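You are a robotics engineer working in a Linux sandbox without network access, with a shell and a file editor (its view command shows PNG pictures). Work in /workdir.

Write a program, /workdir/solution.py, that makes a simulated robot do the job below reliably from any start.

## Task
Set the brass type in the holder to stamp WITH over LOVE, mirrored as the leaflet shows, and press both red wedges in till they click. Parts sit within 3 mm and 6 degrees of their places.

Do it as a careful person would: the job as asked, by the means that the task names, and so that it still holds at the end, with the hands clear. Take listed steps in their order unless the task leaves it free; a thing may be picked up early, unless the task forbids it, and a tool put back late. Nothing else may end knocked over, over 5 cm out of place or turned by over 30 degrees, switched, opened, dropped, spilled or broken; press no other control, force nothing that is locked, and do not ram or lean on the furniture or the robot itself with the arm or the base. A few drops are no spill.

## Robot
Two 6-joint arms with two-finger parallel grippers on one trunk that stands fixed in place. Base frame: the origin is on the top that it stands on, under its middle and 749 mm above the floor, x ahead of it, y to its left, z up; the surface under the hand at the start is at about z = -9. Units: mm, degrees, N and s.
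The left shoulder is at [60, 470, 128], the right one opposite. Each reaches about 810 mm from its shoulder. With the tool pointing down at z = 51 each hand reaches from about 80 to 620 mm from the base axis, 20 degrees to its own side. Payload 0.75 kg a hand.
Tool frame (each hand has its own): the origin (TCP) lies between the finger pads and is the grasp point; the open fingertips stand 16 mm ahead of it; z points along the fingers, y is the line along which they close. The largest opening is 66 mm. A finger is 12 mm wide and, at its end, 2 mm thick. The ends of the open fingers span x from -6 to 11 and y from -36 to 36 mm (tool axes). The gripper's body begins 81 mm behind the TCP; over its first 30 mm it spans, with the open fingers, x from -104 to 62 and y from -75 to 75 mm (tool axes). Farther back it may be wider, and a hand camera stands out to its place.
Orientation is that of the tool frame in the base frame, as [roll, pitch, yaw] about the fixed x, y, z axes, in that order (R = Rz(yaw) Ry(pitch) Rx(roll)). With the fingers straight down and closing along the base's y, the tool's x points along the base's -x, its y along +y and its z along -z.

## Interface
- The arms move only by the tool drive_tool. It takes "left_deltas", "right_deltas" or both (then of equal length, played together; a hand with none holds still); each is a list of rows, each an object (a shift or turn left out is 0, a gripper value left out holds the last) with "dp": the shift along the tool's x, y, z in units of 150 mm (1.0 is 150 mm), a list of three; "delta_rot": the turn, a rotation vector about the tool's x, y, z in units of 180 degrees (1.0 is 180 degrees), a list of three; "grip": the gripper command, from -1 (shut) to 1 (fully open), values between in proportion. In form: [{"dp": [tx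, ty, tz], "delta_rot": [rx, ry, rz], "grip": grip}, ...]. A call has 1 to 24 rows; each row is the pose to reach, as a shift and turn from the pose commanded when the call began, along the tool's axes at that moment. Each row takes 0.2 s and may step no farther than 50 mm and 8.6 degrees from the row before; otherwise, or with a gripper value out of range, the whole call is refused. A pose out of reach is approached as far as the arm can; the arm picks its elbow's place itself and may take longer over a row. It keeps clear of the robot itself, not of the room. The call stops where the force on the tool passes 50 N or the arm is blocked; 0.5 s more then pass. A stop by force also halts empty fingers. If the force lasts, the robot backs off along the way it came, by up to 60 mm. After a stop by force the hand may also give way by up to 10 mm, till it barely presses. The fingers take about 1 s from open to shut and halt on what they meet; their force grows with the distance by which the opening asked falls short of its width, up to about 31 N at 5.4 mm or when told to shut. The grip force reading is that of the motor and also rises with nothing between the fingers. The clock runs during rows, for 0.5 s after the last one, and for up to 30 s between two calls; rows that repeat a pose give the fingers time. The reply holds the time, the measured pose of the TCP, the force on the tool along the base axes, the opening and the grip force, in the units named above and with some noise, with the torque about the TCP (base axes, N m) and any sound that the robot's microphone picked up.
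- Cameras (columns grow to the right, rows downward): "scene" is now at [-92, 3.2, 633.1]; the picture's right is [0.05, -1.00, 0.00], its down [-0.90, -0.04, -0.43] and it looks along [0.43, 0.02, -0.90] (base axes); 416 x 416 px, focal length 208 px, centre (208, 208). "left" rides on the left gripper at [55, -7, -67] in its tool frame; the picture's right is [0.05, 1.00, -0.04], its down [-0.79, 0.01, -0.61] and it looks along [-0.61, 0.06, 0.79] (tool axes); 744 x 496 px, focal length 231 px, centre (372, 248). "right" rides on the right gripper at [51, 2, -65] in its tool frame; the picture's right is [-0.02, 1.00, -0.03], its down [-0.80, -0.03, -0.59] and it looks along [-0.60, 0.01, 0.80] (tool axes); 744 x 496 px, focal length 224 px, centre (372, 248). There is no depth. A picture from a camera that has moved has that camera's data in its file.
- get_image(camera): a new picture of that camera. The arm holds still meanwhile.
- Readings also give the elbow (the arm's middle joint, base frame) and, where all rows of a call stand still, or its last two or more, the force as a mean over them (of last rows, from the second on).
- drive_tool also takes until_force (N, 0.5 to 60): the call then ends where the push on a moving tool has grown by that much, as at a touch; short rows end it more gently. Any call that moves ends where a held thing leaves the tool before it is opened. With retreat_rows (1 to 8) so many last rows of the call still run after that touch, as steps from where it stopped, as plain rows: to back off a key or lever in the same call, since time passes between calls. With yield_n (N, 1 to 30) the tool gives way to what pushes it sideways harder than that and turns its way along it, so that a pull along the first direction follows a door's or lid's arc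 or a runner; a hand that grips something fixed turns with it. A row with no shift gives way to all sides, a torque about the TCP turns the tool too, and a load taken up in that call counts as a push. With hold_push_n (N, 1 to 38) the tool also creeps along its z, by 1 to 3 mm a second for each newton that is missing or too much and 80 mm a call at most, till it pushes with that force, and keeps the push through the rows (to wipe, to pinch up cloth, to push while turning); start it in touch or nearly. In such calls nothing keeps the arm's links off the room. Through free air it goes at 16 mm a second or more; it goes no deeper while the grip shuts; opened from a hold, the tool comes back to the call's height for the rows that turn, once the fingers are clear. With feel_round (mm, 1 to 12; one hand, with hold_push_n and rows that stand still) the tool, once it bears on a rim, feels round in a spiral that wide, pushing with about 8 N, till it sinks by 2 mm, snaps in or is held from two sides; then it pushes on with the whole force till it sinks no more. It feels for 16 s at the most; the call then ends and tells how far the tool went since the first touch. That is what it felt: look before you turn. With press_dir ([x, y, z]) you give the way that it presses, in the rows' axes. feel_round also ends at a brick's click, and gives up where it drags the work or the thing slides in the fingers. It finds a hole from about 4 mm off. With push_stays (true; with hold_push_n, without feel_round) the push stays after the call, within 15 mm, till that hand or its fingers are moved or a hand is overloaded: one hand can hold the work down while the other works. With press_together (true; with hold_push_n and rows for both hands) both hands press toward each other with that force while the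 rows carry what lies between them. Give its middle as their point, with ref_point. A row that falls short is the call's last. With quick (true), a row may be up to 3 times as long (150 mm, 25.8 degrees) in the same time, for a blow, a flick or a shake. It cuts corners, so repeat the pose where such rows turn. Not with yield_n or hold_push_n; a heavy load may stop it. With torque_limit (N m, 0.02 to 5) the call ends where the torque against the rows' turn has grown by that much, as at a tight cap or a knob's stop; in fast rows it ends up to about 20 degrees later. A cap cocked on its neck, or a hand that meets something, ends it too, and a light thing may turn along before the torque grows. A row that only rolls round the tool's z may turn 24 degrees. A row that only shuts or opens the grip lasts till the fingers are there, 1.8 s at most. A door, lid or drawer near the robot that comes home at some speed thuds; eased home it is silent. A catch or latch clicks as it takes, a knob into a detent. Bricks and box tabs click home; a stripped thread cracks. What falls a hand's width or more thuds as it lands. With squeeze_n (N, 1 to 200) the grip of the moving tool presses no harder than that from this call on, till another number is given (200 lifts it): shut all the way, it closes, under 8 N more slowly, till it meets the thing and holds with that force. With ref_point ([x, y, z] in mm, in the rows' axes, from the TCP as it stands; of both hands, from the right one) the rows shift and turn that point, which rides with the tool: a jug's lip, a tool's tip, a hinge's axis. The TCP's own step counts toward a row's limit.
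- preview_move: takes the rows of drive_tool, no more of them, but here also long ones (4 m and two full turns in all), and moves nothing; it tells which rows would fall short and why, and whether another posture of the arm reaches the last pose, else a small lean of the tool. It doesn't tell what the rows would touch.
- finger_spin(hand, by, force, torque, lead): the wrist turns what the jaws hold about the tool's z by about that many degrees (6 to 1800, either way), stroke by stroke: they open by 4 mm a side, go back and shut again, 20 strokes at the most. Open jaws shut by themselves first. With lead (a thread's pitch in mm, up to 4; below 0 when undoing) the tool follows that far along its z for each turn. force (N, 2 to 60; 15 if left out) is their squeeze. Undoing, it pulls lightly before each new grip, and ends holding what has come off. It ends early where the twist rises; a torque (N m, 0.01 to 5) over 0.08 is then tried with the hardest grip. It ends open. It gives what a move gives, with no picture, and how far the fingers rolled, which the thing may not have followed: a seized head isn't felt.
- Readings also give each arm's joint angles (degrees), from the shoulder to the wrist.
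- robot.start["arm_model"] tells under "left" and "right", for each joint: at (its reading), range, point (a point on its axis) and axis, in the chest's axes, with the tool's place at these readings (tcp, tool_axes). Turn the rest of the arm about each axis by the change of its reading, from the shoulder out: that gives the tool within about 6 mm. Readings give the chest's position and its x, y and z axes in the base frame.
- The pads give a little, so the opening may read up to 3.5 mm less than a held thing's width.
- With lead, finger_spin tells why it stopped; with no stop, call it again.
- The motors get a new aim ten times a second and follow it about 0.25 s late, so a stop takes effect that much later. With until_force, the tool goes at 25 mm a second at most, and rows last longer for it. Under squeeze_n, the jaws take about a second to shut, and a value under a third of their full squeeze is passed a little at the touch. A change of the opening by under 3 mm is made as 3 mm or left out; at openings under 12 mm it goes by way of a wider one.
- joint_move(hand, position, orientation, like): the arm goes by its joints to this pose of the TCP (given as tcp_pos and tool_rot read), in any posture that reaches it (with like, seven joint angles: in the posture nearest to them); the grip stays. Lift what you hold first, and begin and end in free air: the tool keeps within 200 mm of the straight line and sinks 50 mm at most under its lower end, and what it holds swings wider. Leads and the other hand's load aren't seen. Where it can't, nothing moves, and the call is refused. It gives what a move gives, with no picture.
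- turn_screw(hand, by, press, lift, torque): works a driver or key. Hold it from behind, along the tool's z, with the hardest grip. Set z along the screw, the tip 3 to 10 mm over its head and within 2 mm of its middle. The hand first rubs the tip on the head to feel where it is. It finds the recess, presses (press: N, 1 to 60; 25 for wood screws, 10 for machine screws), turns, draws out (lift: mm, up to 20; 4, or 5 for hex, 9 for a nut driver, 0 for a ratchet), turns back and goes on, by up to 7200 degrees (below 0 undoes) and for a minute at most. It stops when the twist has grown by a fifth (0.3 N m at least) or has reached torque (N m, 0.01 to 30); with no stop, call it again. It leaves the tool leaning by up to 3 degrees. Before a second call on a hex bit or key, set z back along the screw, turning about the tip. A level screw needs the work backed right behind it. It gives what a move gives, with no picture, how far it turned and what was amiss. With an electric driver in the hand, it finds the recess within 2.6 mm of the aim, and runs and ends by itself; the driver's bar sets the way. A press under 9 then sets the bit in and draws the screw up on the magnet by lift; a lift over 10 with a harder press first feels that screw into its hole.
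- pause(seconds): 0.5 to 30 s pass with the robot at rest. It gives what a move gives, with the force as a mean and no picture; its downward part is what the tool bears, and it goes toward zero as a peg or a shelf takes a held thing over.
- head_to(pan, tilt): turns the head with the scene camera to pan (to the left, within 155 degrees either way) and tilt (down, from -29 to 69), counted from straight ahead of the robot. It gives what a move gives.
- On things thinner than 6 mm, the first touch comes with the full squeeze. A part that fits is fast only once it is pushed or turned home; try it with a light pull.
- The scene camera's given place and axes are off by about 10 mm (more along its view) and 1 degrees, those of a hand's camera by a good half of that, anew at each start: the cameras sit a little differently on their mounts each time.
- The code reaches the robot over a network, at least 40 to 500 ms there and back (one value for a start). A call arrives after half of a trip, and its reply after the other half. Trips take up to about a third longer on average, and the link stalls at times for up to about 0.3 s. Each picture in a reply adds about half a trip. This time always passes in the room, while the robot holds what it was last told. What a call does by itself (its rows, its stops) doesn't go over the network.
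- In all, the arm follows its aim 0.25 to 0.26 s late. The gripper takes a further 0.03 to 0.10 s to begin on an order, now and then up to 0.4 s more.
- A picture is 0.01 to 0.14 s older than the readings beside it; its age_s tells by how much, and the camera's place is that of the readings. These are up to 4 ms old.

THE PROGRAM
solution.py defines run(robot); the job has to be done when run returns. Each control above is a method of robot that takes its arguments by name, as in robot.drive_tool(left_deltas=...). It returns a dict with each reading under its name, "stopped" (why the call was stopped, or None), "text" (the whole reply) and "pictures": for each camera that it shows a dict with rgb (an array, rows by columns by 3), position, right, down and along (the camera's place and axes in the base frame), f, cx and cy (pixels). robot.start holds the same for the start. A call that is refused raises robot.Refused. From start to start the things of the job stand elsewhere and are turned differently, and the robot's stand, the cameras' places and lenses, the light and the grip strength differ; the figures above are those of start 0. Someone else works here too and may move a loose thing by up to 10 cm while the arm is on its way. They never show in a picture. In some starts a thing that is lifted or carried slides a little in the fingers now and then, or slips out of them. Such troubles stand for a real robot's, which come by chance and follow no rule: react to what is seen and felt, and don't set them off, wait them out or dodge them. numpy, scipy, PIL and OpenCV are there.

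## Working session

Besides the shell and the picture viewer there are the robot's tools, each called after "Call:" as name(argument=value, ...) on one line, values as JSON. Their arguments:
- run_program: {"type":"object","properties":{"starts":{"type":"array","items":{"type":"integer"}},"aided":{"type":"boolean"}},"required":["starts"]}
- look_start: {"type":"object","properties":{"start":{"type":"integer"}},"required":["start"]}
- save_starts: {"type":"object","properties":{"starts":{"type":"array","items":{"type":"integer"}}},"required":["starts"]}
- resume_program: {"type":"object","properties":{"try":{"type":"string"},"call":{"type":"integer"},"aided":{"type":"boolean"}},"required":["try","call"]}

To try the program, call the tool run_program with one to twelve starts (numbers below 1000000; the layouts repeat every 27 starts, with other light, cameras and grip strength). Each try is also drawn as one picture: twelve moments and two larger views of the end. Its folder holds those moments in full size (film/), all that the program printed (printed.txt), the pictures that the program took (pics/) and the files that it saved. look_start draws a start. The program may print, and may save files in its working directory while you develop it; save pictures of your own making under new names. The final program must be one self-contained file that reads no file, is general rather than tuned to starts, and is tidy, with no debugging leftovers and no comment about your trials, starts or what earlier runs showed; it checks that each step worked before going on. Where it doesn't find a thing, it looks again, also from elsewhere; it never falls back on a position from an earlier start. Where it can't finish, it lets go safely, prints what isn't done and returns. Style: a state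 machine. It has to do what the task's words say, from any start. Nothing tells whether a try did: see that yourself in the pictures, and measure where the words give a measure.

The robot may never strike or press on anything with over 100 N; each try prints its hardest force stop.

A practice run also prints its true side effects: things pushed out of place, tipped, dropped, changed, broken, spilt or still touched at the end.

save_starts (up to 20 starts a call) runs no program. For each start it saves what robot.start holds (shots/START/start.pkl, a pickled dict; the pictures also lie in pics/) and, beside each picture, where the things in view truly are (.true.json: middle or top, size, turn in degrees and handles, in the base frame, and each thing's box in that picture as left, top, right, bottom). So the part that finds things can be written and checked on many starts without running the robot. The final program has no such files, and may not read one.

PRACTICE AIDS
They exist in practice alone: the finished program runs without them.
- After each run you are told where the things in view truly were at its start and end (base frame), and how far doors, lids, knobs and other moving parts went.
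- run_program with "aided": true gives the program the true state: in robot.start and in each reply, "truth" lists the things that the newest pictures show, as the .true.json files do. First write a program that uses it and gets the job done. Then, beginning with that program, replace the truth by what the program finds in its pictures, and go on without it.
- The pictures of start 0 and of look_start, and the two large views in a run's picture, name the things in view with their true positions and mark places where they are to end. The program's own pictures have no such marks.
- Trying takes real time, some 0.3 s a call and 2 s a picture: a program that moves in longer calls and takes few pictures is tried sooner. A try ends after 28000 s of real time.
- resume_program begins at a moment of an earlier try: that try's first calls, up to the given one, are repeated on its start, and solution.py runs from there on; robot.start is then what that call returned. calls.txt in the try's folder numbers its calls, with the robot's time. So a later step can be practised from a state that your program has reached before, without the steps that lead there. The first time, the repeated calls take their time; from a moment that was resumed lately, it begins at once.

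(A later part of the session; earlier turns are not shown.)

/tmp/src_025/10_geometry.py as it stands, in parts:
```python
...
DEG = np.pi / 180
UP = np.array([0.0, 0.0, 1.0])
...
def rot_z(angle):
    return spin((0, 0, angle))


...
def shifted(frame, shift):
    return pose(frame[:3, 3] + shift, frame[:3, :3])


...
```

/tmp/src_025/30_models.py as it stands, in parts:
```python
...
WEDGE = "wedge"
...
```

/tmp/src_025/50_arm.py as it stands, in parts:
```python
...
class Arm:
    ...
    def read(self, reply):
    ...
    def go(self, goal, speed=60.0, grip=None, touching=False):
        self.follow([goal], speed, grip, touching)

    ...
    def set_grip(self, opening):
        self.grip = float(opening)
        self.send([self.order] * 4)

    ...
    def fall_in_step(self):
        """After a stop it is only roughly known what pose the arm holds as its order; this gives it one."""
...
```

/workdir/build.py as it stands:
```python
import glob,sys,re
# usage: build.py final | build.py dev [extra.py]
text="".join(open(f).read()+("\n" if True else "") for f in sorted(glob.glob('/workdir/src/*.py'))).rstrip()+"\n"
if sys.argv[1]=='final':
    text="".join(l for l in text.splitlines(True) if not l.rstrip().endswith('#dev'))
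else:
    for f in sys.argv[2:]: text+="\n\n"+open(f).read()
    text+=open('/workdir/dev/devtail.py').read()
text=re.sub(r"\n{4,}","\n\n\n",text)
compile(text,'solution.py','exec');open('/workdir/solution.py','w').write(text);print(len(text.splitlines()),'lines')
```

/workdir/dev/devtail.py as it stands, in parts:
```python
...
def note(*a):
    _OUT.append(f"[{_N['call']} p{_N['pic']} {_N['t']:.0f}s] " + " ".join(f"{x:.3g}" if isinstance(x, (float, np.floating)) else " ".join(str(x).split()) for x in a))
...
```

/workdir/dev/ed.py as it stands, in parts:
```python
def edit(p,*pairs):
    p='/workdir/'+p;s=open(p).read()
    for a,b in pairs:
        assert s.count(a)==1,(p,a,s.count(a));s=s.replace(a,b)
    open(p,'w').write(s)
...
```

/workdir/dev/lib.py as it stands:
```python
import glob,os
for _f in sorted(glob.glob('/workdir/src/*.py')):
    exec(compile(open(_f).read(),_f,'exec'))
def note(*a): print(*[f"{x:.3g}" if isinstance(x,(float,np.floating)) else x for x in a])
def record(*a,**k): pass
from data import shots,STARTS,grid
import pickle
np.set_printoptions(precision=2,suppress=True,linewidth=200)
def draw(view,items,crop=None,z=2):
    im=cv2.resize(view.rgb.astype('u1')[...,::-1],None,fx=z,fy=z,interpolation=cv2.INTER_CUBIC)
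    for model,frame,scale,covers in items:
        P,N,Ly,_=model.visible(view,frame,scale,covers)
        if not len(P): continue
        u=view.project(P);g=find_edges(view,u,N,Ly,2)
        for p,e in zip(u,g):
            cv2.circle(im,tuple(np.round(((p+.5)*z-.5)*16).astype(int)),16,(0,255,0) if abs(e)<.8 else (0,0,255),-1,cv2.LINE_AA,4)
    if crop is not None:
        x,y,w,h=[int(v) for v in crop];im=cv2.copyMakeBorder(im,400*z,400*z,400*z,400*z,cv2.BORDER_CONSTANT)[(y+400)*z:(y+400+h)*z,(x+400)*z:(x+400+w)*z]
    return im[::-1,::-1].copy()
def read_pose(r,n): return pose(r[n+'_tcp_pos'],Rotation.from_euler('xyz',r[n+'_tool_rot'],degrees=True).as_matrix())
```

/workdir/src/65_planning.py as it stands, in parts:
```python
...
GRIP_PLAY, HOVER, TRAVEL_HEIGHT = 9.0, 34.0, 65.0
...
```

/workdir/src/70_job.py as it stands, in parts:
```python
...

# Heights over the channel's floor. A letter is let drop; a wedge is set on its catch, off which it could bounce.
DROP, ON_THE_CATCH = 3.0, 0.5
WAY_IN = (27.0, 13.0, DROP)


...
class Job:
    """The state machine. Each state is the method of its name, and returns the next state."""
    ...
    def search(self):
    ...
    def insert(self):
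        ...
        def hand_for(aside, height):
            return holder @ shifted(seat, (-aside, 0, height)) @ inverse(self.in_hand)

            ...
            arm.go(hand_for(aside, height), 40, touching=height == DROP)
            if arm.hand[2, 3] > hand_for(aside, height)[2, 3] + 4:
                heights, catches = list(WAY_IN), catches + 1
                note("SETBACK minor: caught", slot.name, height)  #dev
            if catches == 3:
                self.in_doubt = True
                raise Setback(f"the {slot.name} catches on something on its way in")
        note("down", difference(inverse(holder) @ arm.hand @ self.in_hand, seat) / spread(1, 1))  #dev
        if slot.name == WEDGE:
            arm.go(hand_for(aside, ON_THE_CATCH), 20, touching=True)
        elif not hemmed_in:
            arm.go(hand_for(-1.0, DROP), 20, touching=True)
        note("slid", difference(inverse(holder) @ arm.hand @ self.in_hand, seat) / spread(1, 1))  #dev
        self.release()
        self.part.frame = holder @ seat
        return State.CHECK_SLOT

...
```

```bash
cd /workdir && grep -n "" runs/031_start100/notes.txt | awk -F'[][ ]' '{print}' | grep -E "\[(6[6-9]|7[0-9]|8[0-9]|9[0-9]|10[0-9]|11[0-9]|12[0-9]) p" | cut -c1-220 | grep -v -E "calibration|holder 0" | head -90
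```

```text
84:[67 p24 170s] found L 0.962 [ 259.72 -266.25 11.66] 0.0234 [0.01 0. 1. ] -15.1
85:[67 p24 170s] found I 0.978 [ 280.02 -185.98 11.27] -0.317 [ 0. -0. 1.] 62.7
86:[67 p24 170s] found F 0.95 [ 309.96 -131.33 7.11] -4.61 [-0.01 -0.01 1. ] -118
87:[67 p24 170s] found E 0.952 [ 188.35 -129.94 11.36] -0.312 [ 0.01 -0. 1. ] -145
88:[67 p24 170s] STATE PLAN
89:[67 p24 170s] plan I right costs 0.00666 2.07 0 grasp z [-0.09 0. -1. ] to [380.67 13.38 9.28] [0. 0. 1.]
90:[67 p24 170s] STATE PICK
91:[69 p25 173s] track 0.972 [ 0.19 -0.27 0.4 -0.14 -0.22 -0.01] ground -0.0975
92:[71 p26 176s] track 0.969 [-0.29 0.18 -0.14 -0.06 0.18 0.02] ground -0.243
93:[73 p27 179s] track 0.967 [ 0.03 0.29 0.01 0.14 -0.1 -0.11] ground -0.217
94:[73 p27 179s] at grasp [ 0.1 0.01 -1.34 0.09 -0.07 0.05] 34
95:[74 p27 182s] closed 23.5 24.6 23
96:[76 p28 185s] in hand I 0.963 [-0.5 0.1 -0.6 -0.1 -0.1 -0. ] 0.963 [-0.5 0.1 -0.6 -0.1 -0.1 -0. ]
97:[76 p28 185s] STATE INSERT
98:[78 p28 194s] surprise right [-0.49 -1.89 -3.88 -0.33 0.31 -0.24]
99:[79 p29 194s] in hand I 0.932 [ 0.1 -0. -0.2 -0. 0. -0. ] 0.932 [ 0.1 -0. -0.2 -0. 0. -0. ]
102:[79 p29 194s] over slot [-2.43 -0.71 31.51 -0.27 -0.4 -0.16]
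103:[81 p30 197s] in hand I 0.941 [-0. 0. -0.1 -0. -0.1 0. ] 0.941 [-0. 0. -0.1 -0. -0.1 0. ]
106:[81 p30 197s] over slot [-3.81 0.83 25.55 0.05 -0.43 0.06]
107:[82 p30 200s] surprise right [ 1.59 -0.5 4.48 -0.08 -0.17 0.09]
108:[82 p30 200s] SETBACK minor: caught I 13
109:[83 p31 200s] in hand I 0.938 [ 0. -0. -0. 0. 0. -0.] 0.938 [ 0. -0. -0. 0. 0. -0.]
112:[83 p31 200s] over slot [-5.06 0.54 17.73 0.08 0.02 0.32]
113:[85 p32 203s] in hand I 0.938 [ 0.1 0. 0. -0.1 0.2 0.2] 0.938 [ 0.1 0. 0. -0.1 0.2 0.2]
116:[85 p32 203s] over slot [-3.69 -0.84 26.21 -0.11 -0.13 -0.25]
117:[87 p33 206s] in hand I 0.932 [-0. -0.1 0. 0.2 -0.1 -0. ] 0.932 [-0. -0.1 0. 0.2 -0.1 -0. ]
120:[87 p33 206s] over slot [-4.03 -0.34 12.01 -0.25 -0.29 0.13]
121:[88 p33 210s] down [-4.58 -0.01 1.97 -0.24 -0.32 0.07]
122:[89 p33 212s] slid [-0.38 -0.63 2.98 -0.02 0.07 0.01]
123:[90 p33 214s] SETBACK minor: shift at release [ 0.89 -1.88 0.29]
124:[92 p33 218s] STATE CHECK_SLOT
127:[93 p34 218s] SET I 0.301 [-2.64 -0.16 0.79] 6.1 3.76
128:[94 p34 220s] sync right [ 0.04 1.32 0.56 -0.08 -0.12 0.11] None
131:[98 p35 233s] SET I 0.351 [ 4.66 -0.42 0.52] -0.486 5.53
134:[100 p36 237s] SET I 0.287 [-0.19 -1.44 0.13] 2.79 0.855
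137:[103 p37 248s] SET I 0.295 [-1.27 -0.64 1.11] 7.71 4.89
138:[103 p37 248s] SETBACK the I doesn't sit in its place
139:[103 p37 248s] STATE RECOVER
140:[104 p37 251s] STATE CHOOSE
141:[104 p37 251s] STATE SEARCH
142:[106 p38 257s] found W 0.923 [379.55 -8.72 15.21] 3.05 [-0.04 -0.01 1. ] -96.4
143:[106 p38 257s] found V 0.888 [235.92 -74.7 9.92] -1.72 [ 0. -0.01 1. ] 49.3
144:[106 p38 257s] stray [383.78 30.1 14.52]
145:[106 p38 257s] STATE CHOOSE
146:[106 p38 257s] STATE INSPECT
147:[108 p39 264s] found W 0.9 [379.15 -7.81 15.51] 2.83 [-0.08 0.02 1. ] -96.9
148:[108 p39 264s] STATE EXAMINE
149:[120 p44 300s] examined 5 0.755 [381.79 29.65 13.34] [0.13 0.99 0.02]
150:[120 p44 300s] STATE PLAN
151:[120 p44 300s] plan I left costs 1.97 0.00838 6.52 grasp z [-1. 0. -0.] to [263.44 20.65 0.41] [-0.87 0.5 0. ]
152:[120 p44 300s] STATE PICK
153:[122 p45 310s] track 0.635 [ 1. 3.23 5.46 3.5 -0.76 -0.71] ground 12.4
154:[124 p46 313s] track 0.629 [0.07 0.41 0.77 2.32 0.14 0.88] ground 13.1
155:[126 p47 316s] track 0.624 [ 0.04 0.05 -1.26 1.31 -0.07 -0.43] ground 11.9
156:[126 p47 316s] at grasp [ 0.01 -0.98 -1.12 -0.15 -1.5 -0.18] 34
157:[127 p47 319s] closed 0 24.5 18
158:[127 p47 319s] SETBACK the fingers didn't close on the I
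159:[127 p47 319s] STATE RECOVER
160:[128 p47 321s] STATE CHOOSE
161:[128 p47 321s] STATE INSPECT
162:[129 p47 324s] surprise left [ 0.24 0.49 -4.77 0.16 0.18 0.02]
```

```bash
cd /workdir && grep -E "\[(18[5-9]|19[0-9]|20[0-9]|21[0-9]|22[0-9]) p" runs/031_start115/notes.txt | cut -c1-220 | grep -v -E "calibration|holder 0" | head -70; cat dev/show.py
```

```text
[186 p62 369s] track 0.973 [-0.18 -0.36 0.76 -0.7 1.24 -0.44] ground 1.36
[188 p63 372s] track 0.946 [-0.19 0.1 -0.43 0.19 0.41 0.04] ground 0.836
[190 p64 374s] track 0.902 [-0.01 0.01 -0.28 -0.29 0.06 0.14] ground 0.625
[190 p64 374s] at grasp [ 0.7 -0.02 -0.04 0.39 0.4 0.36] 36
[191 p64 376s] closed 26 26.8 31
[193 p65 378s] in hand L 0.868 [ 0. 0. 0.1 -0.2 -0.2 -0.2] 0.868 [ 0. 0. 0.1 -0.2 -0.2 -0.2]
[193 p65 378s] STATE INSERT
[196 p66 385s] in hand L 0.888 [-0.1 0.1 0.2 -0.2 0.3 -0.1] 0.888 [-0.1 0.1 0.2 -0.2 0.3 -0.1]
[196 p66 385s] over slot [-4.13 -0.21 35.14 0.52 0.15 -0.02]
[198 p67 387s] in hand L 0.848 [-0.1 -0. 0.1 0.1 0.1 -0.1] 0.848 [-0.1 -0. 0.1 0.1 0.1 -0.1]
[198 p67 387s] over slot [-2.83 0.4 27.27 0.32 -0.07 -0. ]
[200 p68 390s] in hand L 0.85 [-0.1 0.2 0.1 -0.5 -0.1 0. ] 0.85 [-0.1 0.2 0.1 -0.5 -0.1 0. ]
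[200 p68 390s] over slot [-2.91 0.41 14.29 0.75 -0.19 -0.04]
[201 p68 392s] down [-4.56 -0.28 1.04 -0.04 0.3 0.01]
[202 p68 394s] slid [0.19 0.39 2.81 0.06 0.1 0.03]
[203 p68 396s] SETBACK minor: shift at release [-0.65 -0.93 1.29]
[205 p68 400s] STATE CHECK_SLOT
[206 p69 400s] SET L 0.542 [-1.27 0.07 1.88] 4.59 11.8
[208 p70 404s] SET L 0.454 [-0. -0.2 0.51] -0.889 2.22
[211 p71 410s] SET L -0.0277 [-1.76 -0.42 0.6 ] -0.573 2.34
[214 p72 421s] SET L 0.461 [ 2.25 -0.15 0.46] 0.128 2.63
[214 p72 421s] SETBACK the L doesn't sit in its place
[214 p72 421s] STATE RECOVER
[215 p72 423s] STATE CHOOSE
[215 p72 423s] STATE SEARCH
[219 p73 436s] found L 0.956 [253.52 -21.86 19.35] 6.52 [-0.01 -0.01 1. ] -96.4
[219 p73 436s] found W 0.891 [312.45 -25.31 10.12] -3.72 [-0.06 -0.03 1. ] -95.8
[219 p73 436s] found H 0.847 [320.85 42.88 9.23] -4.1 [-0.03 -0.03 1. ] 84.7
[219 p73 436s] found T 0.853 [319.37 19.77 6.73] -6.57 [-0.04 -0.01 1. ] -97
[219 p73 436s] found I 0.825 [312.94 -3.08 12.07] -0.859 [-0.02 0. 1. ] 82.9
[219 p73 436s] found wedge 0.817 [355.66 -78.82 2.48] -6.24 [0.57 0.82 0.01] 25.7
[219 p73 436s] stray [1479.62 -261.34 15.12]
[219 p73 436s] STATE CHOOSE
[219 p73 436s] STATE INSPECT
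[221 p74 440s] found L 0.946 [252.7 -22.44 20.1 ] 7.4 [-0. -0.01 1. ] -96.1
[221 p74 440s] found H 0.901 [313.1 33.28 17.6 ] 4.43 [-0.03 -0.01 1. ] 83.4
[221 p74 440s] found T 0.9 [311.12 10.75 15.81] 2.38 [-0.05 -0.01 1. ] -96.6
[221 p74 440s] found I 0.901 [309.39 -7.32 15.77] 2.5 [-0.05 0.01 1. ] 82.5
[221 p74 440s] found W 0.925 [306.55 -30.08 16.11] 2.21 [-0.05 -0.04 1. ] -95.4
[221 p74 440s] STATE PLAN
[221 p74 440s] plan L right costs 0.00399 0.0016 0 grasp z [ 0. 0. -1.] to [252.28 -31.73 10.99] [0. 0. 1.]
[221 p74 440s] STATE PICK
[223 p75 443s] track 0.95 [-0.03 0.39 -0.47 0.39 0.63 0.09] ground 7.33
[225 p76 446s] track 0.939 [-0.06 -0.1 -0.11 0.07 0.12 -0.01] ground 7.19
[227 p77 448s] track 0.919 [ 0.31 -0.04 -0.03 -0.31 -1.06 -0.22] ground 7.28
[227 p77 448s] at grasp [ 0.72 -0.65 -0.93 -0.84 0.18 -0.17] 35.6
[228 p77 450s] closed 26 26.8 31.1
from lib import *
import sys
def load(run):
    run=run if run.startswith('/') else f'/workdir/runs/{run}'
    L=pickle.load(open(run+'/log.pkl','rb'))
    pics=[f for f in sorted(glob.glob(run+'/pics/*.png'),key=lambda f:int(os.path.basename(f).split('_')[0])) if not os.path.basename(f).startswith('000')]
    meta={m['pic']:list(m['reply']['pictures'].values())[0] for m in L if m['kind']=='call' and m['reply'].get('pictures')}
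    def view(n,fit=None):
        v=View(dict(meta[n],rgb=cv2.imread(pics[n-1])[...,::-1]))
        if fit: v.pose=fit['pose'];v.covers=unpack(fit['fingers'])
        return v
    return L,view
def unpack(c): return [Solid(*s) for s in c]
def tile(v,f,frame=None,half=70,z=2,text=''):
    fr=inverse(v.pose)@(f['frame'] if frame is None else frame);u=v.project(apply(fr,UP*12))
    im=draw(v,[(part_model(f['name']),fr,f['scale'],unpack(f['covers']))],(u[0]-half,u[1]-half,2*half,2*half),z)
    cv2.putText(im,f"p{f['pic']} {f['name']} {f['score']:.2f} {text}",(2,12),0,.45,(255,255,0));return im
if __name__=='__main__':
    L,view=load(sys.argv[1]);ims=[]
    for a in sys.argv[2:]:
        if a[0]=='f':
            im=cv2.resize(view(int(a[1:])).rgb.astype('u1')[::-1,::-1,::-1],None,fx=.6,fy=.6,interpolation=cv2.INTER_AREA);cv2.putText(im,a,(2,12),0,.45,(255,255,0));ims.append(im);continue
        fs=[m for m in L if m['kind']=='fit' and m['pic']==int(a)]
        ims.append(tile(view(int(a),fs[-1]),fs[-1]))
    cv2.imwrite('/tmp/m.png',grid(ims,min(len(ims),3 if any(a[0]=='f' for a in sys.argv[2:]) else 4)))
```

```bash
cd /workdir/dev && python3 show.py 031_start100 f29 f31 f33 f34 f35 f36 && cp /tmp/m.png /tmp/m1.png && python3 show.py 031_start115 f66 f68 f69 f70 f71 f72 && cp /tmp/m.png /tmp/m2.png
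```

```text
(no output)
```

View /tmp/m1.png

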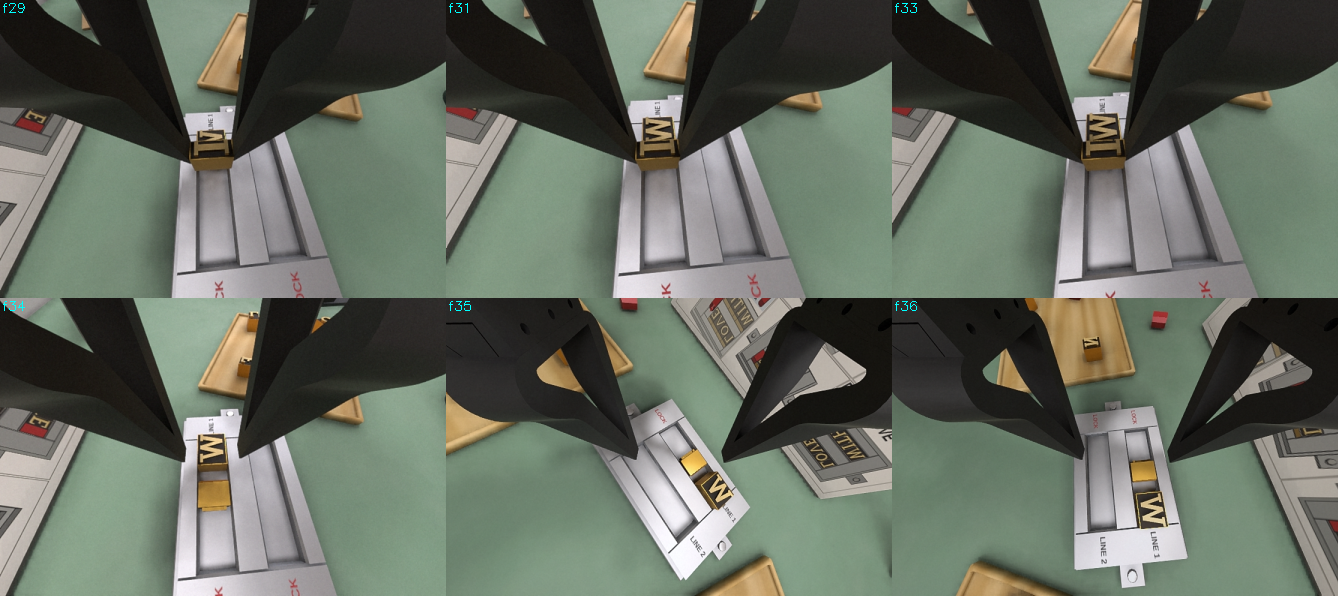

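View /tmp/m2.png

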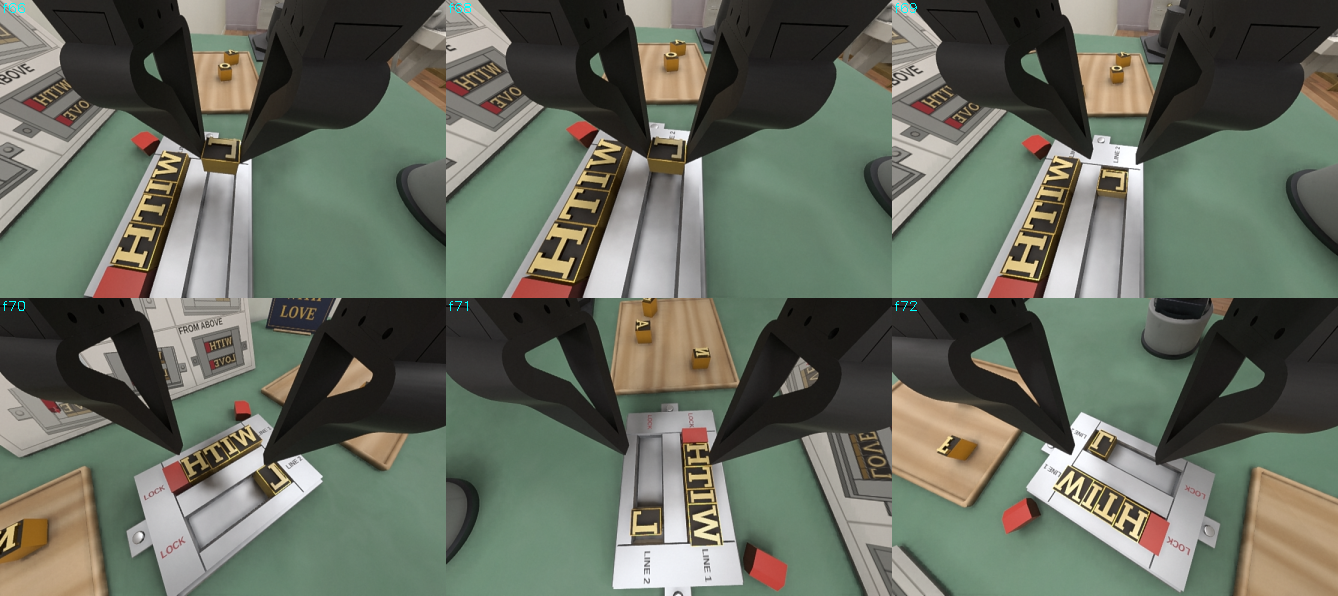

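```bash
cd /workdir/dev && cat x_rel.py x_drop.py x_resume.py; cat rel2.py | head -40; cat verdict.py; cat ed.py
```

```text
EASE=False
def _w(robot,side):
    g=robot.get_image(camera=side)
    ws=[t for t in g['truth'] if 'wedge' in t['name'] and t['centre'][0]>250]
    return (ws[0]['centre'],ws[0]['tilt']) if ws else ([0,0,0],99)
def run(robot):
    side='right';rng=np.random.default_rng(1)
    robot.drive_tool(**{side+'_deltas':[{'grip':-1}]*3},squeeze_n=3)
    r=robot.drive_tool(**{side+'_deltas':[{'grip':0.03}]*4},squeeze_n=200)
    job=Job(robot);arm=job.arms[1];arm.read(r);arm.grip=34;arm.fall_in_step();base=arm.hand
    print(_w(robot,side),base[:3,3])
    for trial in range(150):
        arm.set_grip(0);h0=arm.hand;o=arm.opening
        d=np.r_[rng.uniform(-1.2,1.2,2),rng.uniform(-2.5,0.5)]
        arm.go(shifted(h0,9*UP),40,touching=True);arm.go(shifted(h0,d),40,touching=True);h1=arm.hand
        if EASE: arm.send([arm.order]*3,squeeze_n=3)
        arm.set_grip(34);h2=arm.hand
        if EASE: arm.send([arm.order],squeeze_n=200)
        w=_w(robot,side)
        note(trial,o,d,(h1-h0)[:3,3],(h2-h1)[:3,3],w)
        if w[1]>12: print('EJECTED',trial);break
        arm.go(base,20,touching=True)
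def run(robot):
    job = Job(robot)
    job.clear_view(); job.overview(); job.calibrate(); job.survey()
    cal = job.calibration
    rng = np.random.default_rng(int(cal.holder[0, 3] * 100))
    for slot in job.slots:
        try:
            job.slot = slot
            job.part = max((p for p in job.loose if p.name == slot.name and p.score > 0.7), key=lambda p: p.score, default=None)
            if job.part is None or job.inspect() is not State.PICK:
                continue
            job.pick()
            arm, part, kind = job.arm, job.part, rng.random()
            if kind < 0.4:
                spot = apply(cal.holder, (rng.uniform(-90, 90), rng.uniform(-55, 55), 0))[:2]
            else:
                tray = min(job.room.trays, key=lambda t: norm(t.mean(0) - part.middle[:2]))
                spot = tray.mean(0) + (cal.holder[:2, 3] - tray.mean(0)) * rng.uniform(0, 0.5) + rng.uniform(-35, 35, 2)
            tilt = spin(rot_z(rng.uniform(0, 7))[:, 0] * rng.uniform(10, 40) * DEG)
            goals = [pose((*spot, cal.table + 70), spin(rot_z(a)[:, 0] * rng.uniform(25, 50) * DEG) @ arm.hand[:3, :3]) for a in rng.uniform(0, 7, 12)]
            job.travel(arm, goals[int(np.argmin(job.room.cost(arm, goals, 40).round()))], 100)
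            arm.set_grip(50)
            job.in_hand = None
            job.loose.remove(part); job.part = None
            arm.go(shifted(arm.hand, 25 * UP), touching=True)
            centre = np.r_[spot, job.room.ground_at(spot)]
            views = []
            def keep(view): views.append(dict(pic=_N["pic"], pose=view.pose, fingers=_pack(view.covers)))
            keep(job.look_at(job.arms, centre, 220))
            truth = [m for m in _LOG if m["kind"] == "call"][-1]["reply"]["truth"]
            mine = min((t for t in truth if t["name"].startswith("locking" if slot.name == WEDGE else "letter " + slot.name.lower())), key=lambda t: norm(t["centre"][:2] - spot))
            aim = np.array(mine["centre"]) + rng.normal(0, 3, 3)
            others = [(p.name, p.frame, p.scale) for p in job.parts()]
            job.loose.append(Part.resting(slot.name, cal.scale, np.array(mine["centre"]) - 12 * UP, rot_z(mine["yaw"] * DEG))); job.loose[-1].score = 0
            for yaw in range(-144, 145, 72):
                with suppress(NoView):
                    keep(job.look_at([job.arm], aim, 140, yaws=yaw + np.array([-15, 0, 15]), slant=40))
            record("drop", name=slot.name, views=views, truth=mine, aim=aim, others=others, holder=cal.holder, scale=cal.scale, centre=centre)
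            print(slot.name, mine["centre"], mine["tilt"], len(views))
        except Setback as e:
            print("setback", str(e)[:60])
            job.in_hand = None
            job.arm.set_grip(40)
            job.arm.go(shifted(job.arm.hand, 40 * UP), touching=True)
_FILLED=10
_survey=Job.survey
def _s(self):
    for i,slot in enumerate(self.slots[:_FILLED]):
        slot.part=Part(slot.name,pose(slot.place*self.calibration.scale),self.calibration.scale);slot.locked=i<_FILLED-1
    return _survey(self)
Job.survey=_s
from lib import *
import re,sys
np.set_printoptions(precision=1)
rows=[]
for run in sorted(glob.glob('/workdir/runs/02[1-9]*')+glob.glob('/workdir/runs/018*')+glob.glob('/workdir/runs/03*')):
    if not os.path.exists(run+'/notes.txt'): continue
    N=open(run+'/notes.txt').read().splitlines();L=pickle.load(open(run+'/log.pkl','rb'))
    C={m['call']:m for m in L if m['kind']=='call'};cur=None
    for l in N:
        c=int(l[1:].split()[0]);w=l.split('] ',1)[1];f=lambda s:np.array(re.findall(r'-?\d+\.?\d*(?:e-?\d+)?',s),float)
        if w.startswith('plan'): name,side=w.split()[1:3];gz=f(w.split('grasp z')[1])[:3]
        if w.startswith('slid') and name=='wedge':
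            cur=[os.path.basename(run),round(abs(gz[0]),1),f(w)[[0,1,2,4]],round(C[c]['reply'][side+'_force'][2]-C[c-2]['reply'][side+'_force'][2],1)]
        if w.startswith('SET wedge') and cur: rows.append(cur+[f(w)[[1,4,5]],f(w)[0]]);cur=None
A=np.array([[r[1],*r[2],r[3],*r[4],r[5]] for r in rows]);print(len(A));print('lean x y z tilt dF | x height tilt score');print(np.percentile(A,[0,5,25,50,75,95,100],axis=0))
rows.sort(key=lambda r:-r[3])
for r in rows[:8]: print(*r)
rows.sort(key=lambda r:-r[2][2])
for r in rows[:8]: print(*r)
# judges aided runs from the truth in log.pkl, and lists the setbacks
import pickle,sys,re,glob,numpy as np,os
for run in sorted(sum([glob.glob(f'/workdir/runs/{a}*') for a in sys.argv[1:]],[]),key=lambda r:(r.split('_')[0],int(r.split('start')[1]))):
    if not os.path.exists(run+'/notes.txt'): print(run,'no notes');continue
    N=open(run+'/notes.txt').read().splitlines();P=open(run+'/printed.txt').read()
    snaps=sum('snap' in l for l in N if 'REPLY' in l)
    pf=[re.findall(r'[-\d.]+',N[i+1])[-1] for i,l in enumerate(N) if 'REPLY' in l and 'snap' in l and 'press' in N[i+1]]
    print(os.path.basename(run),'OK ' if 'Not done' not in P and 'CRASH' not in P else 'FAIL',N[-1],'snaps',snaps,pf,'picks',sum('STATE PICK' in l for l in N),'search',sum('STATE SEARCH' in l for l in N))
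    for l in N:
        if 'SETBACK' in l or 'CRASH' in l or ('REPLY' in l and 'snap' not in l and 'left the tool' not in l): print('    ',l[:170])
    # truth at the end, if logged
    try:
        L=pickle.load(open(run+'/log.pkl','rb'));T=[m['reply']['truth'] for m in L if m['kind']=='call' and m['reply'].get('pictures') and m['reply'].get('truth')]
        if T:
            last={}
            for t in T[-3:]:
                ws=[x for x in t if 'wedge' in x['name']]
                for x in t:
                    if 'wedge' not in x['name']: last[x['name']]=x
                if len(ws)==2: last['w0'],last['w1']=sorted(ws,key=lambda x:-x['centre'][0])
            order=[['letter %s type'%c for c in 'with']+['w0'],['letter %s type'%c for c in 'love']+['w1']]
            gaps=[np.linalg.norm(np.diff([last[n]['centre'] for n in line],axis=0),axis=1).round() for line in order]
            if max(map(max,gaps))>28: print('     TRUTH BAD',gaps)
    except Exception as e: print('     truth?',repr(e))
def edit(p,*pairs):
    p='/workdir/'+p;s=open(p).read()
    for a,b in pairs:
        assert s.count(a)==1,(p,a,s.count(a));s=s.replace(a,b)
    open(p,'w').write(s)
def between(p,a,b,new):
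    p='/workdir/'+p;s=open(p).read();i=s.index(a);j=len(s) if b is None else s.index(b,i+1)
    open(p,'w').write(s[:i]+new+s[j:])
```

```bash
cd /workdir && for r in runs/0{19,20,21,22,23,24,25,31}_*; do [ -f $r/notes.txt ] && grep -h -E " SET [A-Z] " $r/notes.txt | head -0; done; python3 - <<'E'
import glob,re,numpy as np
rows=[]
for f in sorted(glob.glob('/workdir/runs/0[23]*_start*/notes.txt')):
    L=open(f).read().splitlines()
    for i,l in enumerate(L):
        if ' slid ' in l:
            sl=[float(x) for x in re.search(r'slid \[(.*)\]',l).group(1).split()]
            sh=None
            for m in L[i+1:i+8]:
                if 'shift at release' in m: sh=re.search(r'release \[(.*)\]',m).group(1)
                g=re.search(r' SET (\w+) (\S+) \[(.*)\] (\S+) (\S+)',m)
                if g:
                    rows.append((f.split('/')[-2],g.group(1),float(g.group(2)),[float(x) for x in g.group(3).split()],sl,sh));break
print(len(rows))
import collections
for n in 'WITHLOVE':
    r=[x for x in rows if x[1]==n]
    o=np.array([x[3][0] for x in r if x[2]>.75]);s=np.array([x[4][:3] for x in r])
    print(n,len(r),'off',o.mean().round(2),o.std().round(2),o.min(),'slid',s.mean(0).round(2),s.std(0).round(2))
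for x in rows:
    if x[1]!='wedge' and (x[2]<.75 or x[3][0]<-1.5): print(x)
E
```

```text
428
W 45 off -0.21 0.35 -1.58 slid [-0.08  0.05  1.81] [0.39 0.31 0.77]
I 45 off -0.64 0.73 -2.31 slid [-0.22 -0.2   2.38] [0.39 0.53 0.95]
T 43 off -0.3 0.43 -1.8 slid [-0.08  0.05  2.02] [0.39 0.36 0.92]
H 43 off -0.21 0.27 -0.98 slid [ 0.02 -0.1   1.3 ] [0.36 0.43 1.  ]
L 43 off -0.42 0.72 -3.0 slid [-0.03 -0.03  2.07] [0.34 0.34 0.8 ]
O 42 off -0.33 0.44 -1.82 slid [ 0.1  -0.08  2.  ] [0.42 0.34 1.  ]
V 42 off 0.19 0.33 -0.95 slid [ 0.17 -0.16  1.23] [0.29 0.38 0.8 ]
E 41 off 0.2 0.51 -1.54 slid [ 0.16 -0.    1.77] [0.41 0.36 1.02]
('020_start13', 'I', 0.962, [-2.31, -0.78, 0.43], [-1.2, -0.37, 4.04, 0.02, 0.35, 0.04], None)
('020_start13', 'L', 0.957, [-1.86, 0.34, 0.17], [0.29, 0.42, 2.19, 0.19, 0.09, -0.1], None)
('021_start11', 'O', 0.936, [-1.82, -0.07, 0.12], [-1.05, -0.47, 3.3, -0.25, 0.32, -0.05], None)
('022_start16', 'I', 0.948, [-1.79, -0.48, 0.3], [-0.41, -0.43, 2.45, 0.14, 0.29, 0.09], None)
('022_start16', 'L', 0.953, [-3.0, 0.38, 0.23], [0.23, -0.57, 3.37, -0.04, 0.26, -0.1], None)
('022_start20', 'E', 0.942, [-1.54, 0.46, 0.24], [0.67, 0.24, 2.08, -0.17, 0.24, 0.09], None)
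('023_start1', 'T', 0.972, [-1.8, -0.52, 0.35], [0.12, -0.05, 3.42, 0.08, 0.13, 0.22], None)
('023_start24', 'I', 0.943, [-2.05, 0.49, 0.27], [-0.27, -0.39, 3.48, 0.04, 0.57, 0.12], None)
('023_start25', 'I', 0.873, [-2.15, 0.22, 0.11], [-0.39, -0.31, 1.3, 0.04, 0.17, -0.04], None)
('024_start38', 'L', 0.958, [-1.52, -0.01, 0.14], [0.18, 0.2, 2.59, -0.02, 0.22, 0.05], None)
('025_start108', 'I', 0.968, [-1.68, -0.09, 0.17], [-0.18, -0.08, 2.92, 0.31, 0.12, 0.13], None)
('031_start100', 'W', 0.945, [-1.58, 0.2, 0.36], [-1.72, -0.11, 1.58, -0.29, 0.29, -0.01], None)
('031_start100', 'I', 0.301, [-2.64, -0.16, 0.79], [-0.38, -0.63, 2.98, -0.02, 0.07, 0.01], ' 0.89 -1.88 0.29')
('031_start106', 'I', 0.914, [-2.31, 0.54, 0.53], [0.33, 0.01, 2.35, 0.1, 0.35, 0.13], None)
('031_start113', 'L', 0.958, [-2.17, 0.49, 0.35], [-1.02, 0.26, 2.36, -0.1, 0.28, -0.01], None)
('031_start115', 'L', 0.542, [-1.27, 0.07, 1.88], [0.19, 0.39, 2.81, 0.06, 0.1, 0.03], '-0.65 -0.93 1.29')
```

```bash
cd /workdir && sed -n 84,96p runs/031_start100/calls.txt | cut -c1-160; sed -n 198,208p runs/031_start115/calls.txt | cut -c1-160
cat > dev/x_rel2.py <<'E'
NAME,SIDE,START='letter i type','right',np.array([-0.38,-0.3,2.98])
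VARIANTS=(0,1,2);TRIALS=120
def _t(robot):
    g=robot.get_image(camera=SIDE)
    t=[t for t in g['truth'] if t['name']==NAME]
    return (np.array(t[0]['centre']),t[0]['tilt'],t[0]['yaw']) if t else (np.zeros(3),99,0)
def run(robot):
    rng=np.random.default_rng(1)
    job=Job(robot);arm=job.arms[SIDE=='right'];arm.grip=0
    h0=arm.hand;c0,_,yaw=_t(robot);yaw=yaw if yaw<0 else yaw-180
    R=rot_z(yaw*DEG);seat=c0-R@START;base=shifted(h0,-R@START)
    r=robot.drive_tool(**{SIDE+'_deltas':[{'dp':[0,0,-z/150],'grip':-1} for z in (5,10,15,20,25,30,30)]})
    arm.read(r);arm.fall_in_step();slip=np.zeros(3)
    def at(aside,height): return shifted(base,slip+R@np.array([-aside,0,height]))
    arm.go(at(3,27),40);arm.go(at(3,40),40);arm.go(at(3,20),40)
    for trial in range(TRIALS):
        v=VARIANTS[trial%len(VARIANTS)];e=R@np.r_[rng.normal(0,.35,2),rng.normal(0.3,.6)]
        arm.go(at(3,9),40,touching=True)
        arm.go(shifted(at(3,3 if v!=2 else 1),e),40,touching=True)
        arm.go(shifted(at(-1,3 if v!=2 else 1),e),20,touching=True)
        if v==1: arm.go(shifted(at(0,0),e),20,touching=True)
        h1=arm.hand;arm.set_grip(arm.opening+GRIP_PLAY);h2=arm.hand
        c,tilt,_=_t(robot)
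        note('T',trial,v,*(R.T@(h1-at(0,0))[:3,3]),*(R.T@(h2-h1)[:3,3]),*(R.T@(c-seat)),tilt)
        if tilt>12: print('FELL',trial,v);break
        want=shifted(base,c-seat)
        arm.go(want,20,touching=True);arm.set_grip(0);slip=(arm.hand-want)[:3,3];slip-=R[:,1]*(R[:,1]@slip)
E
python3 build.py dev dev/x_rel2.py
```

```text
84 203.3 s drive_tool
85 203.8 s get_image
86 206.5 s drive_tool
87 206.9 s get_image
88 209.6 s drive_tool
89 211.9 s drive_tool
90 213.9 s drive_tool
91 216.0 s drive_tool
92 218.5 s drive_tool
93 218.9 s get_image
94 220.4 s joint_move
95 224.2 s drive_tool
96 227.7 s drive_tool
198 387.4 s get_image
199 389.7 s drive_tool
200 389.8 s get_image
201 392.1 s drive_tool
202 394.1 s drive_tool
203 395.8 s drive_tool
204 397.6 s drive_tool
205 399.9 s drive_tool
206 400.0 s get_image
207 403.6 s drive_tool
208 403.8 s get_image
2157 lines
```

Call:
resume_program(try="031_start100", call=89, aided=true)

```text
start 100: the program ran to its end; ended at 1854 s after 847 calls; force stops 0; side effects: the hand isn't clear of ft w; picture: runs/032_start100/film.png
truly, at the start (base frame, mm): letter w type middle [355.0, 316.0, 11.0], turned 5.0 degrees; letter i type middle [282.0, -187.0, 11.0], turned -117.0 degrees; letter t type middle [267.0, 231.0, 11.0], turned 66.0 degrees; letter h type middle [261.0, 382.0, 11.0], turned 132.0 degrees; letter l type middle [261.0, -267.0, 11.0], turned -15.0 degrees; letter o type middle [136.0, -229.0, 11.0], turned -170.0 degrees; letter v type middle [239.0, -74.0, 11.0], turned 49.0 degrees; letter e type middle [190.0, -131.0, 11.0], turned -146.0 degrees; locking wedge middle [489.0, 273.0, 2.0], turned -116.0 degrees; locking wedge middle [353.0, 391.0, 10.0], turned -120.0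 degrees; letter f type middle [310.0, -135.0, 11.0], turned -117.0 degrees; letter n type middle [363.0, 225.0, 12.0], turned -93.0 degrees; wooden type tray middle [234.0, -177.0, -1.0], turned -117.0 degrees; letter a type middle [271.0, 303.0, 12.0], turned -93.0 degrees; wooden type tray middle [319.0, 300.0, -1.0], turned -93.0 degrees; glue remover bottle middle [525.0, 434.0, 107.0], turned 16.0 degrees
truly, at the end (base frame, mm): letter w type middle [380.0, -8.0, 18.0], turned -97.0 degrees; letter i type middle [384.0, 28.0, 12.0], turned -97.0 degrees; letter t type middle [267.0, 231.0, 11.0], turned 66.0 degrees; letter h type middle [261.0, 382.0, 11.0], turned 132.0 degrees; letter l type middle [261.0, -267.0, 11.0], turned -15.0 degrees; letter o type middle [136.0, -229.0, 11.0], turned -170.0 degrees; letter v type middle [239.0, -74.0, 11.0], turned 49.0 degrees; letter e type middle [190.0, -131.0, 11.0], turned -146.0 degrees; locking wedge middle [489.0, 273.0, 2.0], turned -116.0 degrees; locking wedge middle [353.0, 391.0, 10.0], turned -120.0 degrees; letter f type middle [310.0, -135.0, 11.0], turned -117.0 degrees; letter n type middle [363.0, 225.0, 12.0], turned -93.0 degrees; type setting leaflet middle [624.0, 38.0, 122.0], turned -98.0 degrees; wooden type tray middle [234.0, -177.0, -1.0], turned -117.0 degrees; glue bottle middle [413.0, 539.0, 81.0], turned -118.0 degrees; wooden type tray middle [319.0, 300.0, -1.0], turned -93.0 degrees
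FELL 114 0
[847 p116 1854s] cpu 5.53
```

```bash
cd /workdir && cat > dev/rel3.py <<'E'
import sys,numpy as np
np.set_printoptions(precision=2,suppress=True,linewidth=200)
A=np.array([[float(x) for x in l.split(' T ')[1].split()] for r in sys.argv[1:] for l in open(f'/workdir/runs/{r}/notes.txt') if '] T ' in l])
for v in np.unique(A[:,1]):
    B=A[A[:,1]==v];print(int(v),len(B),'at release',B[:,2:5].mean(0),B[:,2:5].std(0),'shift',B[:,5:8].mean(0),B[:,5:8].std(0));print('   x',np.percentile(B[:,8],[0,5,25,50,75,100]),'tilt',B[:,11].max())
print(A[np.argsort(A[:,8])[:10]])
E
python3 dev/rel3.py 032_start100
```

```text
0 39 at release [-0.31 -0.13  2.01] [0.29 0.23 1.43] shift [0.69 0.36 1.65] [0.67 0.65 1.44]
   x [-16.4   -1.57  -0.38  -0.38  -0.38  -0.26] tilt 90.0
1 38 at release [-0.57  0.1   0.63] [0.45 0.34 0.83] shift [ 0.17  0.57 -0.09] [0.56 0.69 0.72]
   x [-3.36 -2.37 -1.37 -0.38 -0.38 -0.26] tilt 0.0
2 38 at release [-0.43 -0.12  0.67] [0.41 0.25 0.76] shift [0.83 0.46 0.75] [0.67 0.66 0.85]
   x [-1.37 -1.37 -0.38 -0.38 -0.26 -0.26] tilt 0.0
[[114.     0.    -0.46  -0.51   3.7    0.92   0.12   0.29 -16.4   -1.26  -6.02  90.  ]
 [  4.     1.    -1.39   0.36   0.79   0.11   0.56  -0.09  -3.36  -0.67  -0.02   0.  ]
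 [102.     0.    -0.36  -0.31   2.9    2.18   1.37   0.99  -3.36  -0.67  -0.02   0.  ]
 [  7.     1.    -1.67   0.65   3.18  -0.74   1.11   0.13  -2.37  -0.54  -0.02   0.  ]
 [100.     1.    -1.63   0.39   1.48   0.94   1.44   0.    -2.37  -0.54  -0.02   0.  ]
 [ 82.     1.    -1.53   0.34   0.28  -1.36   0.93  -0.06  -2.37  -0.54  -0.02   0.  ]
 [  1.     1.    -0.52  -0.12   0.79  -1.06   1.1    1.74  -1.37  -0.42  -0.02   0.  ]
 [ 16.     1.    -0.45   0.03   0.6    0.34   0.55   0.    -1.37  -0.42  -0.02   0.  ]
 [ 49.     1.    -0.8    0.6    0.17   0.68   0.96  -0.2   -1.37  -0.42  -0.02   0.  ]
 [ 51.     0.    -0.29  -0.11   2.06  -0.12   0.33   2.82  -1.37  -0.42  -0.02   0.  ]]
```

```bash
cd /workdir && python3 - <<'E'
import sys;sys.path.insert(0,'dev')
from ed import *
edit('dev/x_rel2.py',("VARIANTS=(0,1,2);TRIALS=120","VARIANTS=(3,3,2);TRIALS=150"),
("arm.go(shifted(at(-1,3 if v!=2 else 1),e),20,touching=True)","arm.go(shifted(at(-1,(3,3,1,0.5)[v]),e),20,touching=True)"),
("default_rng(1)","default_rng(2)"))
E
python3 build.py dev dev/x_rel2.py
```

```text
2157 lines
```

Call:
resume_program(try="031_start100", call=89, aided=true)

```text
start 100: the program ran to its end; ended at 2248 s after 1056 calls; force stops 0; side effects: ft w is still touched; ft i is still touched; picture: runs/033_start100/film.png
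truly, at the start (base frame, mm): letter w type middle [355.0, 316.0, 11.0], turned 5.0 degrees; letter i type middle [282.0, -187.0, 11.0], turned -117.0 degrees; letter t type middle [267.0, 231.0, 11.0], turned 66.0 degrees; letter h type middle [261.0, 382.0, 11.0], turned 132.0 degrees; letter l type middle [261.0, -267.0, 11.0], turned -15.0 degrees; letter o type middle [136.0, -229.0, 11.0], turned -170.0 degrees; letter v type middle [239.0, -74.0, 11.0], turned 49.0 degrees; letter e type middle [190.0, -131.0, 11.0], turned -146.0 degrees; locking wedge middle [489.0, 273.0, 2.0], turned -116.0 degrees; locking wedge middle [353.0, 391.0, 10.0], turned -120.0 degrees; letter f type middle [310.0, -135.0, 11.0], turned -117.0 degrees; letter n type middle [363.0, 225.0, 12.0], turned -93.0 degrees; wooden type tray middle [234.0, -177.0, -1.0], turned -117.0 degrees; letter a type middle [271.0, 303.0, 12.0], turned -93.0 degrees; wooden type tray middle [319.0, 300.0, -1.0], turned -93.0 degrees; glue remover bottle middle [525.0, 434.0, 107.0], turned 16.0 degrees
truly, at the end (base frame, mm): letter w type middle [380.0, -8.0, 20.0], turned -97.0 degrees; letter i type middle [383.0, 13.0, 20.0], turned 83.0 degrees; letter t type middle [267.0, 231.0, 11.0], turned 66.0 degrees; letter h type middle [261.0, 382.0, 11.0], turned 132.0 degrees; letter l type middle [261.0, -267.0, 11.0], turned -15.0 degrees; letter o type middle [136.0, -229.0, 11.0], turned -170.0 degrees; letter v type middle [239.0, -74.0, 11.0], turned 49.0 degrees; letter e type middle [190.0, -131.0, 11.0], turned -146.0 degrees; locking wedge middle [489.0, 273.0, 2.0], turned -116.0 degrees; locking wedge middle [353.0, 391.0, 10.0], turned -120.0 degrees; letter f type middle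 [310.0, -135.0, 11.0], turned -117.0 degrees; letter n type middle [363.0, 225.0, 12.0], turned -93.0 degrees; type setting leaflet middle [624.0, 38.0, 122.0], turned -98.0 degrees; wooden type tray middle [234.0, -177.0, -1.0], turned -117.0 degrees; glue bottle middle [413.0, 539.0, 81.0], turned -118.0 degrees; wooden type tray middle [319.0, 300.0, -1.0], turned -93.0 degrees
[1056 p151 2248s] cpu 6.39
```

```bash
cd /workdir && python3 dev/rel3.py 033_start100
```

```text
2 50 at release [-0.54 -0.06  0.09] [0.5  0.26 0.27] shift [0.73 0.38 0.12] [0.62 0.62 0.39]
   x [-2.37 -1.92 -1.37 -0.38 -0.38 -0.26] tilt 0.0
3 100 at release [-0.54 -0.05  0.16] [0.51 0.28 0.37] shift [ 0.83  0.35 -0.21] [0.69 0.63 0.66]
   x [-2.37 -1.37 -1.37 -0.38 -0.38 -0.26] tilt 0.0
[[109.     3.    -1.9    0.24   0.51   3.13   1.2   -0.25  -2.37  -0.54  -0.02   0.  ]
 [122.     2.    -1.67   0.09   0.09   1.67   0.61  -0.51  -2.37  -0.54  -0.02   0.  ]
 [ 80.     2.    -1.81  -0.24   0.27   0.79   1.03   0.1   -2.37  -0.54  -0.02   0.  ]
 [135.     3.    -1.16  -0.23   0.08   1.69   0.93  -1.2   -2.37  -0.54  -0.02   0.  ]
 [140.     2.    -1.77   0.29  -0.27   2.07   1.07  -0.12  -2.37  -0.54  -0.02   0.  ]
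 [  9.     3.    -0.45   0.11   0.6    1.1   -0.77  -0.7   -1.37  -0.42  -0.02   0.  ]
 [ 53.     2.    -1.05   0.04   0.33   0.76  -0.44  -0.2   -1.37  -0.42  -0.02   0.  ]
 [  0.     3.    -0.31  -0.44   1.4    2.37   0.4   -1.8   -1.37  -0.42  -0.02   0.  ]
 [ 48.     3.    -0.33   0.81  -1.08   0.     0.     0.    -1.37  -0.42  -0.02   0.  ]
 [ 49.     3.    -0.64  -0.16   1.23   2.35   0.82   1.36  -1.37  -0.42  -0.02   0.  ]]
```

```bash
cd /workdir && grep -n "DROP\|ON_THE_CATCH" src/*.py
```

```text
src/70_job.py:10:DROP, ON_THE_CATCH = 3.0, 0.5
src/70_job.py:11:WAY_IN = (27.0, 13.0, DROP)
src/70_job.py:365:        goal = self.calibration.holder @ pose(self.slot.place * self.calibration.scale + DROP * UP)
src/70_job.py:414:            if view is None or self.room.cost(arm, [hand_for(aside, DROP)], arm.opening)[0] > self.transfer.cost + 15:
src/70_job.py:418:            arm.go(hand_for(aside, height), 40, touching=height == DROP)
src/70_job.py:427:            arm.go(hand_for(aside, ON_THE_CATCH), 20, touching=True)
src/70_job.py:429:            arm.go(hand_for(-1.0, DROP), 20, touching=True)
```

```bash
cd /workdir && cp -r src /tmp/src_031 && python3 - <<'E'
import sys;sys.path.insert(0,'dev')
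from ed import *
edit('src/70_job.py',
("""# Heights over the channel's floor. A letter is let drop; a wedge is set on its catch, off which it could bounce.
DROP, ON_THE_CATCH = 3.0, 0.5
WAY_IN = (27.0, 13.0, DROP)
""","""# Heights over the channel's floor. A part is set right down before it is let go, so that it can't bounce.
ENTERED, SET_DOWN = 3.0, 0.5
WAY_IN = (27.0, 13.0, ENTERED)
"""),
("+ DROP * UP)","+ ENTERED * UP)"),
("[hand_for(aside, DROP)]","[hand_for(aside, ENTERED)]"),
("touching=height == DROP","touching=height == ENTERED"),
("""        if slot.name == WEDGE:
            arm.go(hand_for(aside, ON_THE_CATCH), 20, touching=True)
        elif not hemmed_in:
            arm.go(hand_for(-1.0, DROP), 20, touching=True)
""","""        arm.go(hand_for(aside if hemmed_in else -1.0, SET_DOWN), 20, touching=True)
"""))
E
python3 build.py dev
```

```text
2125 lines
```

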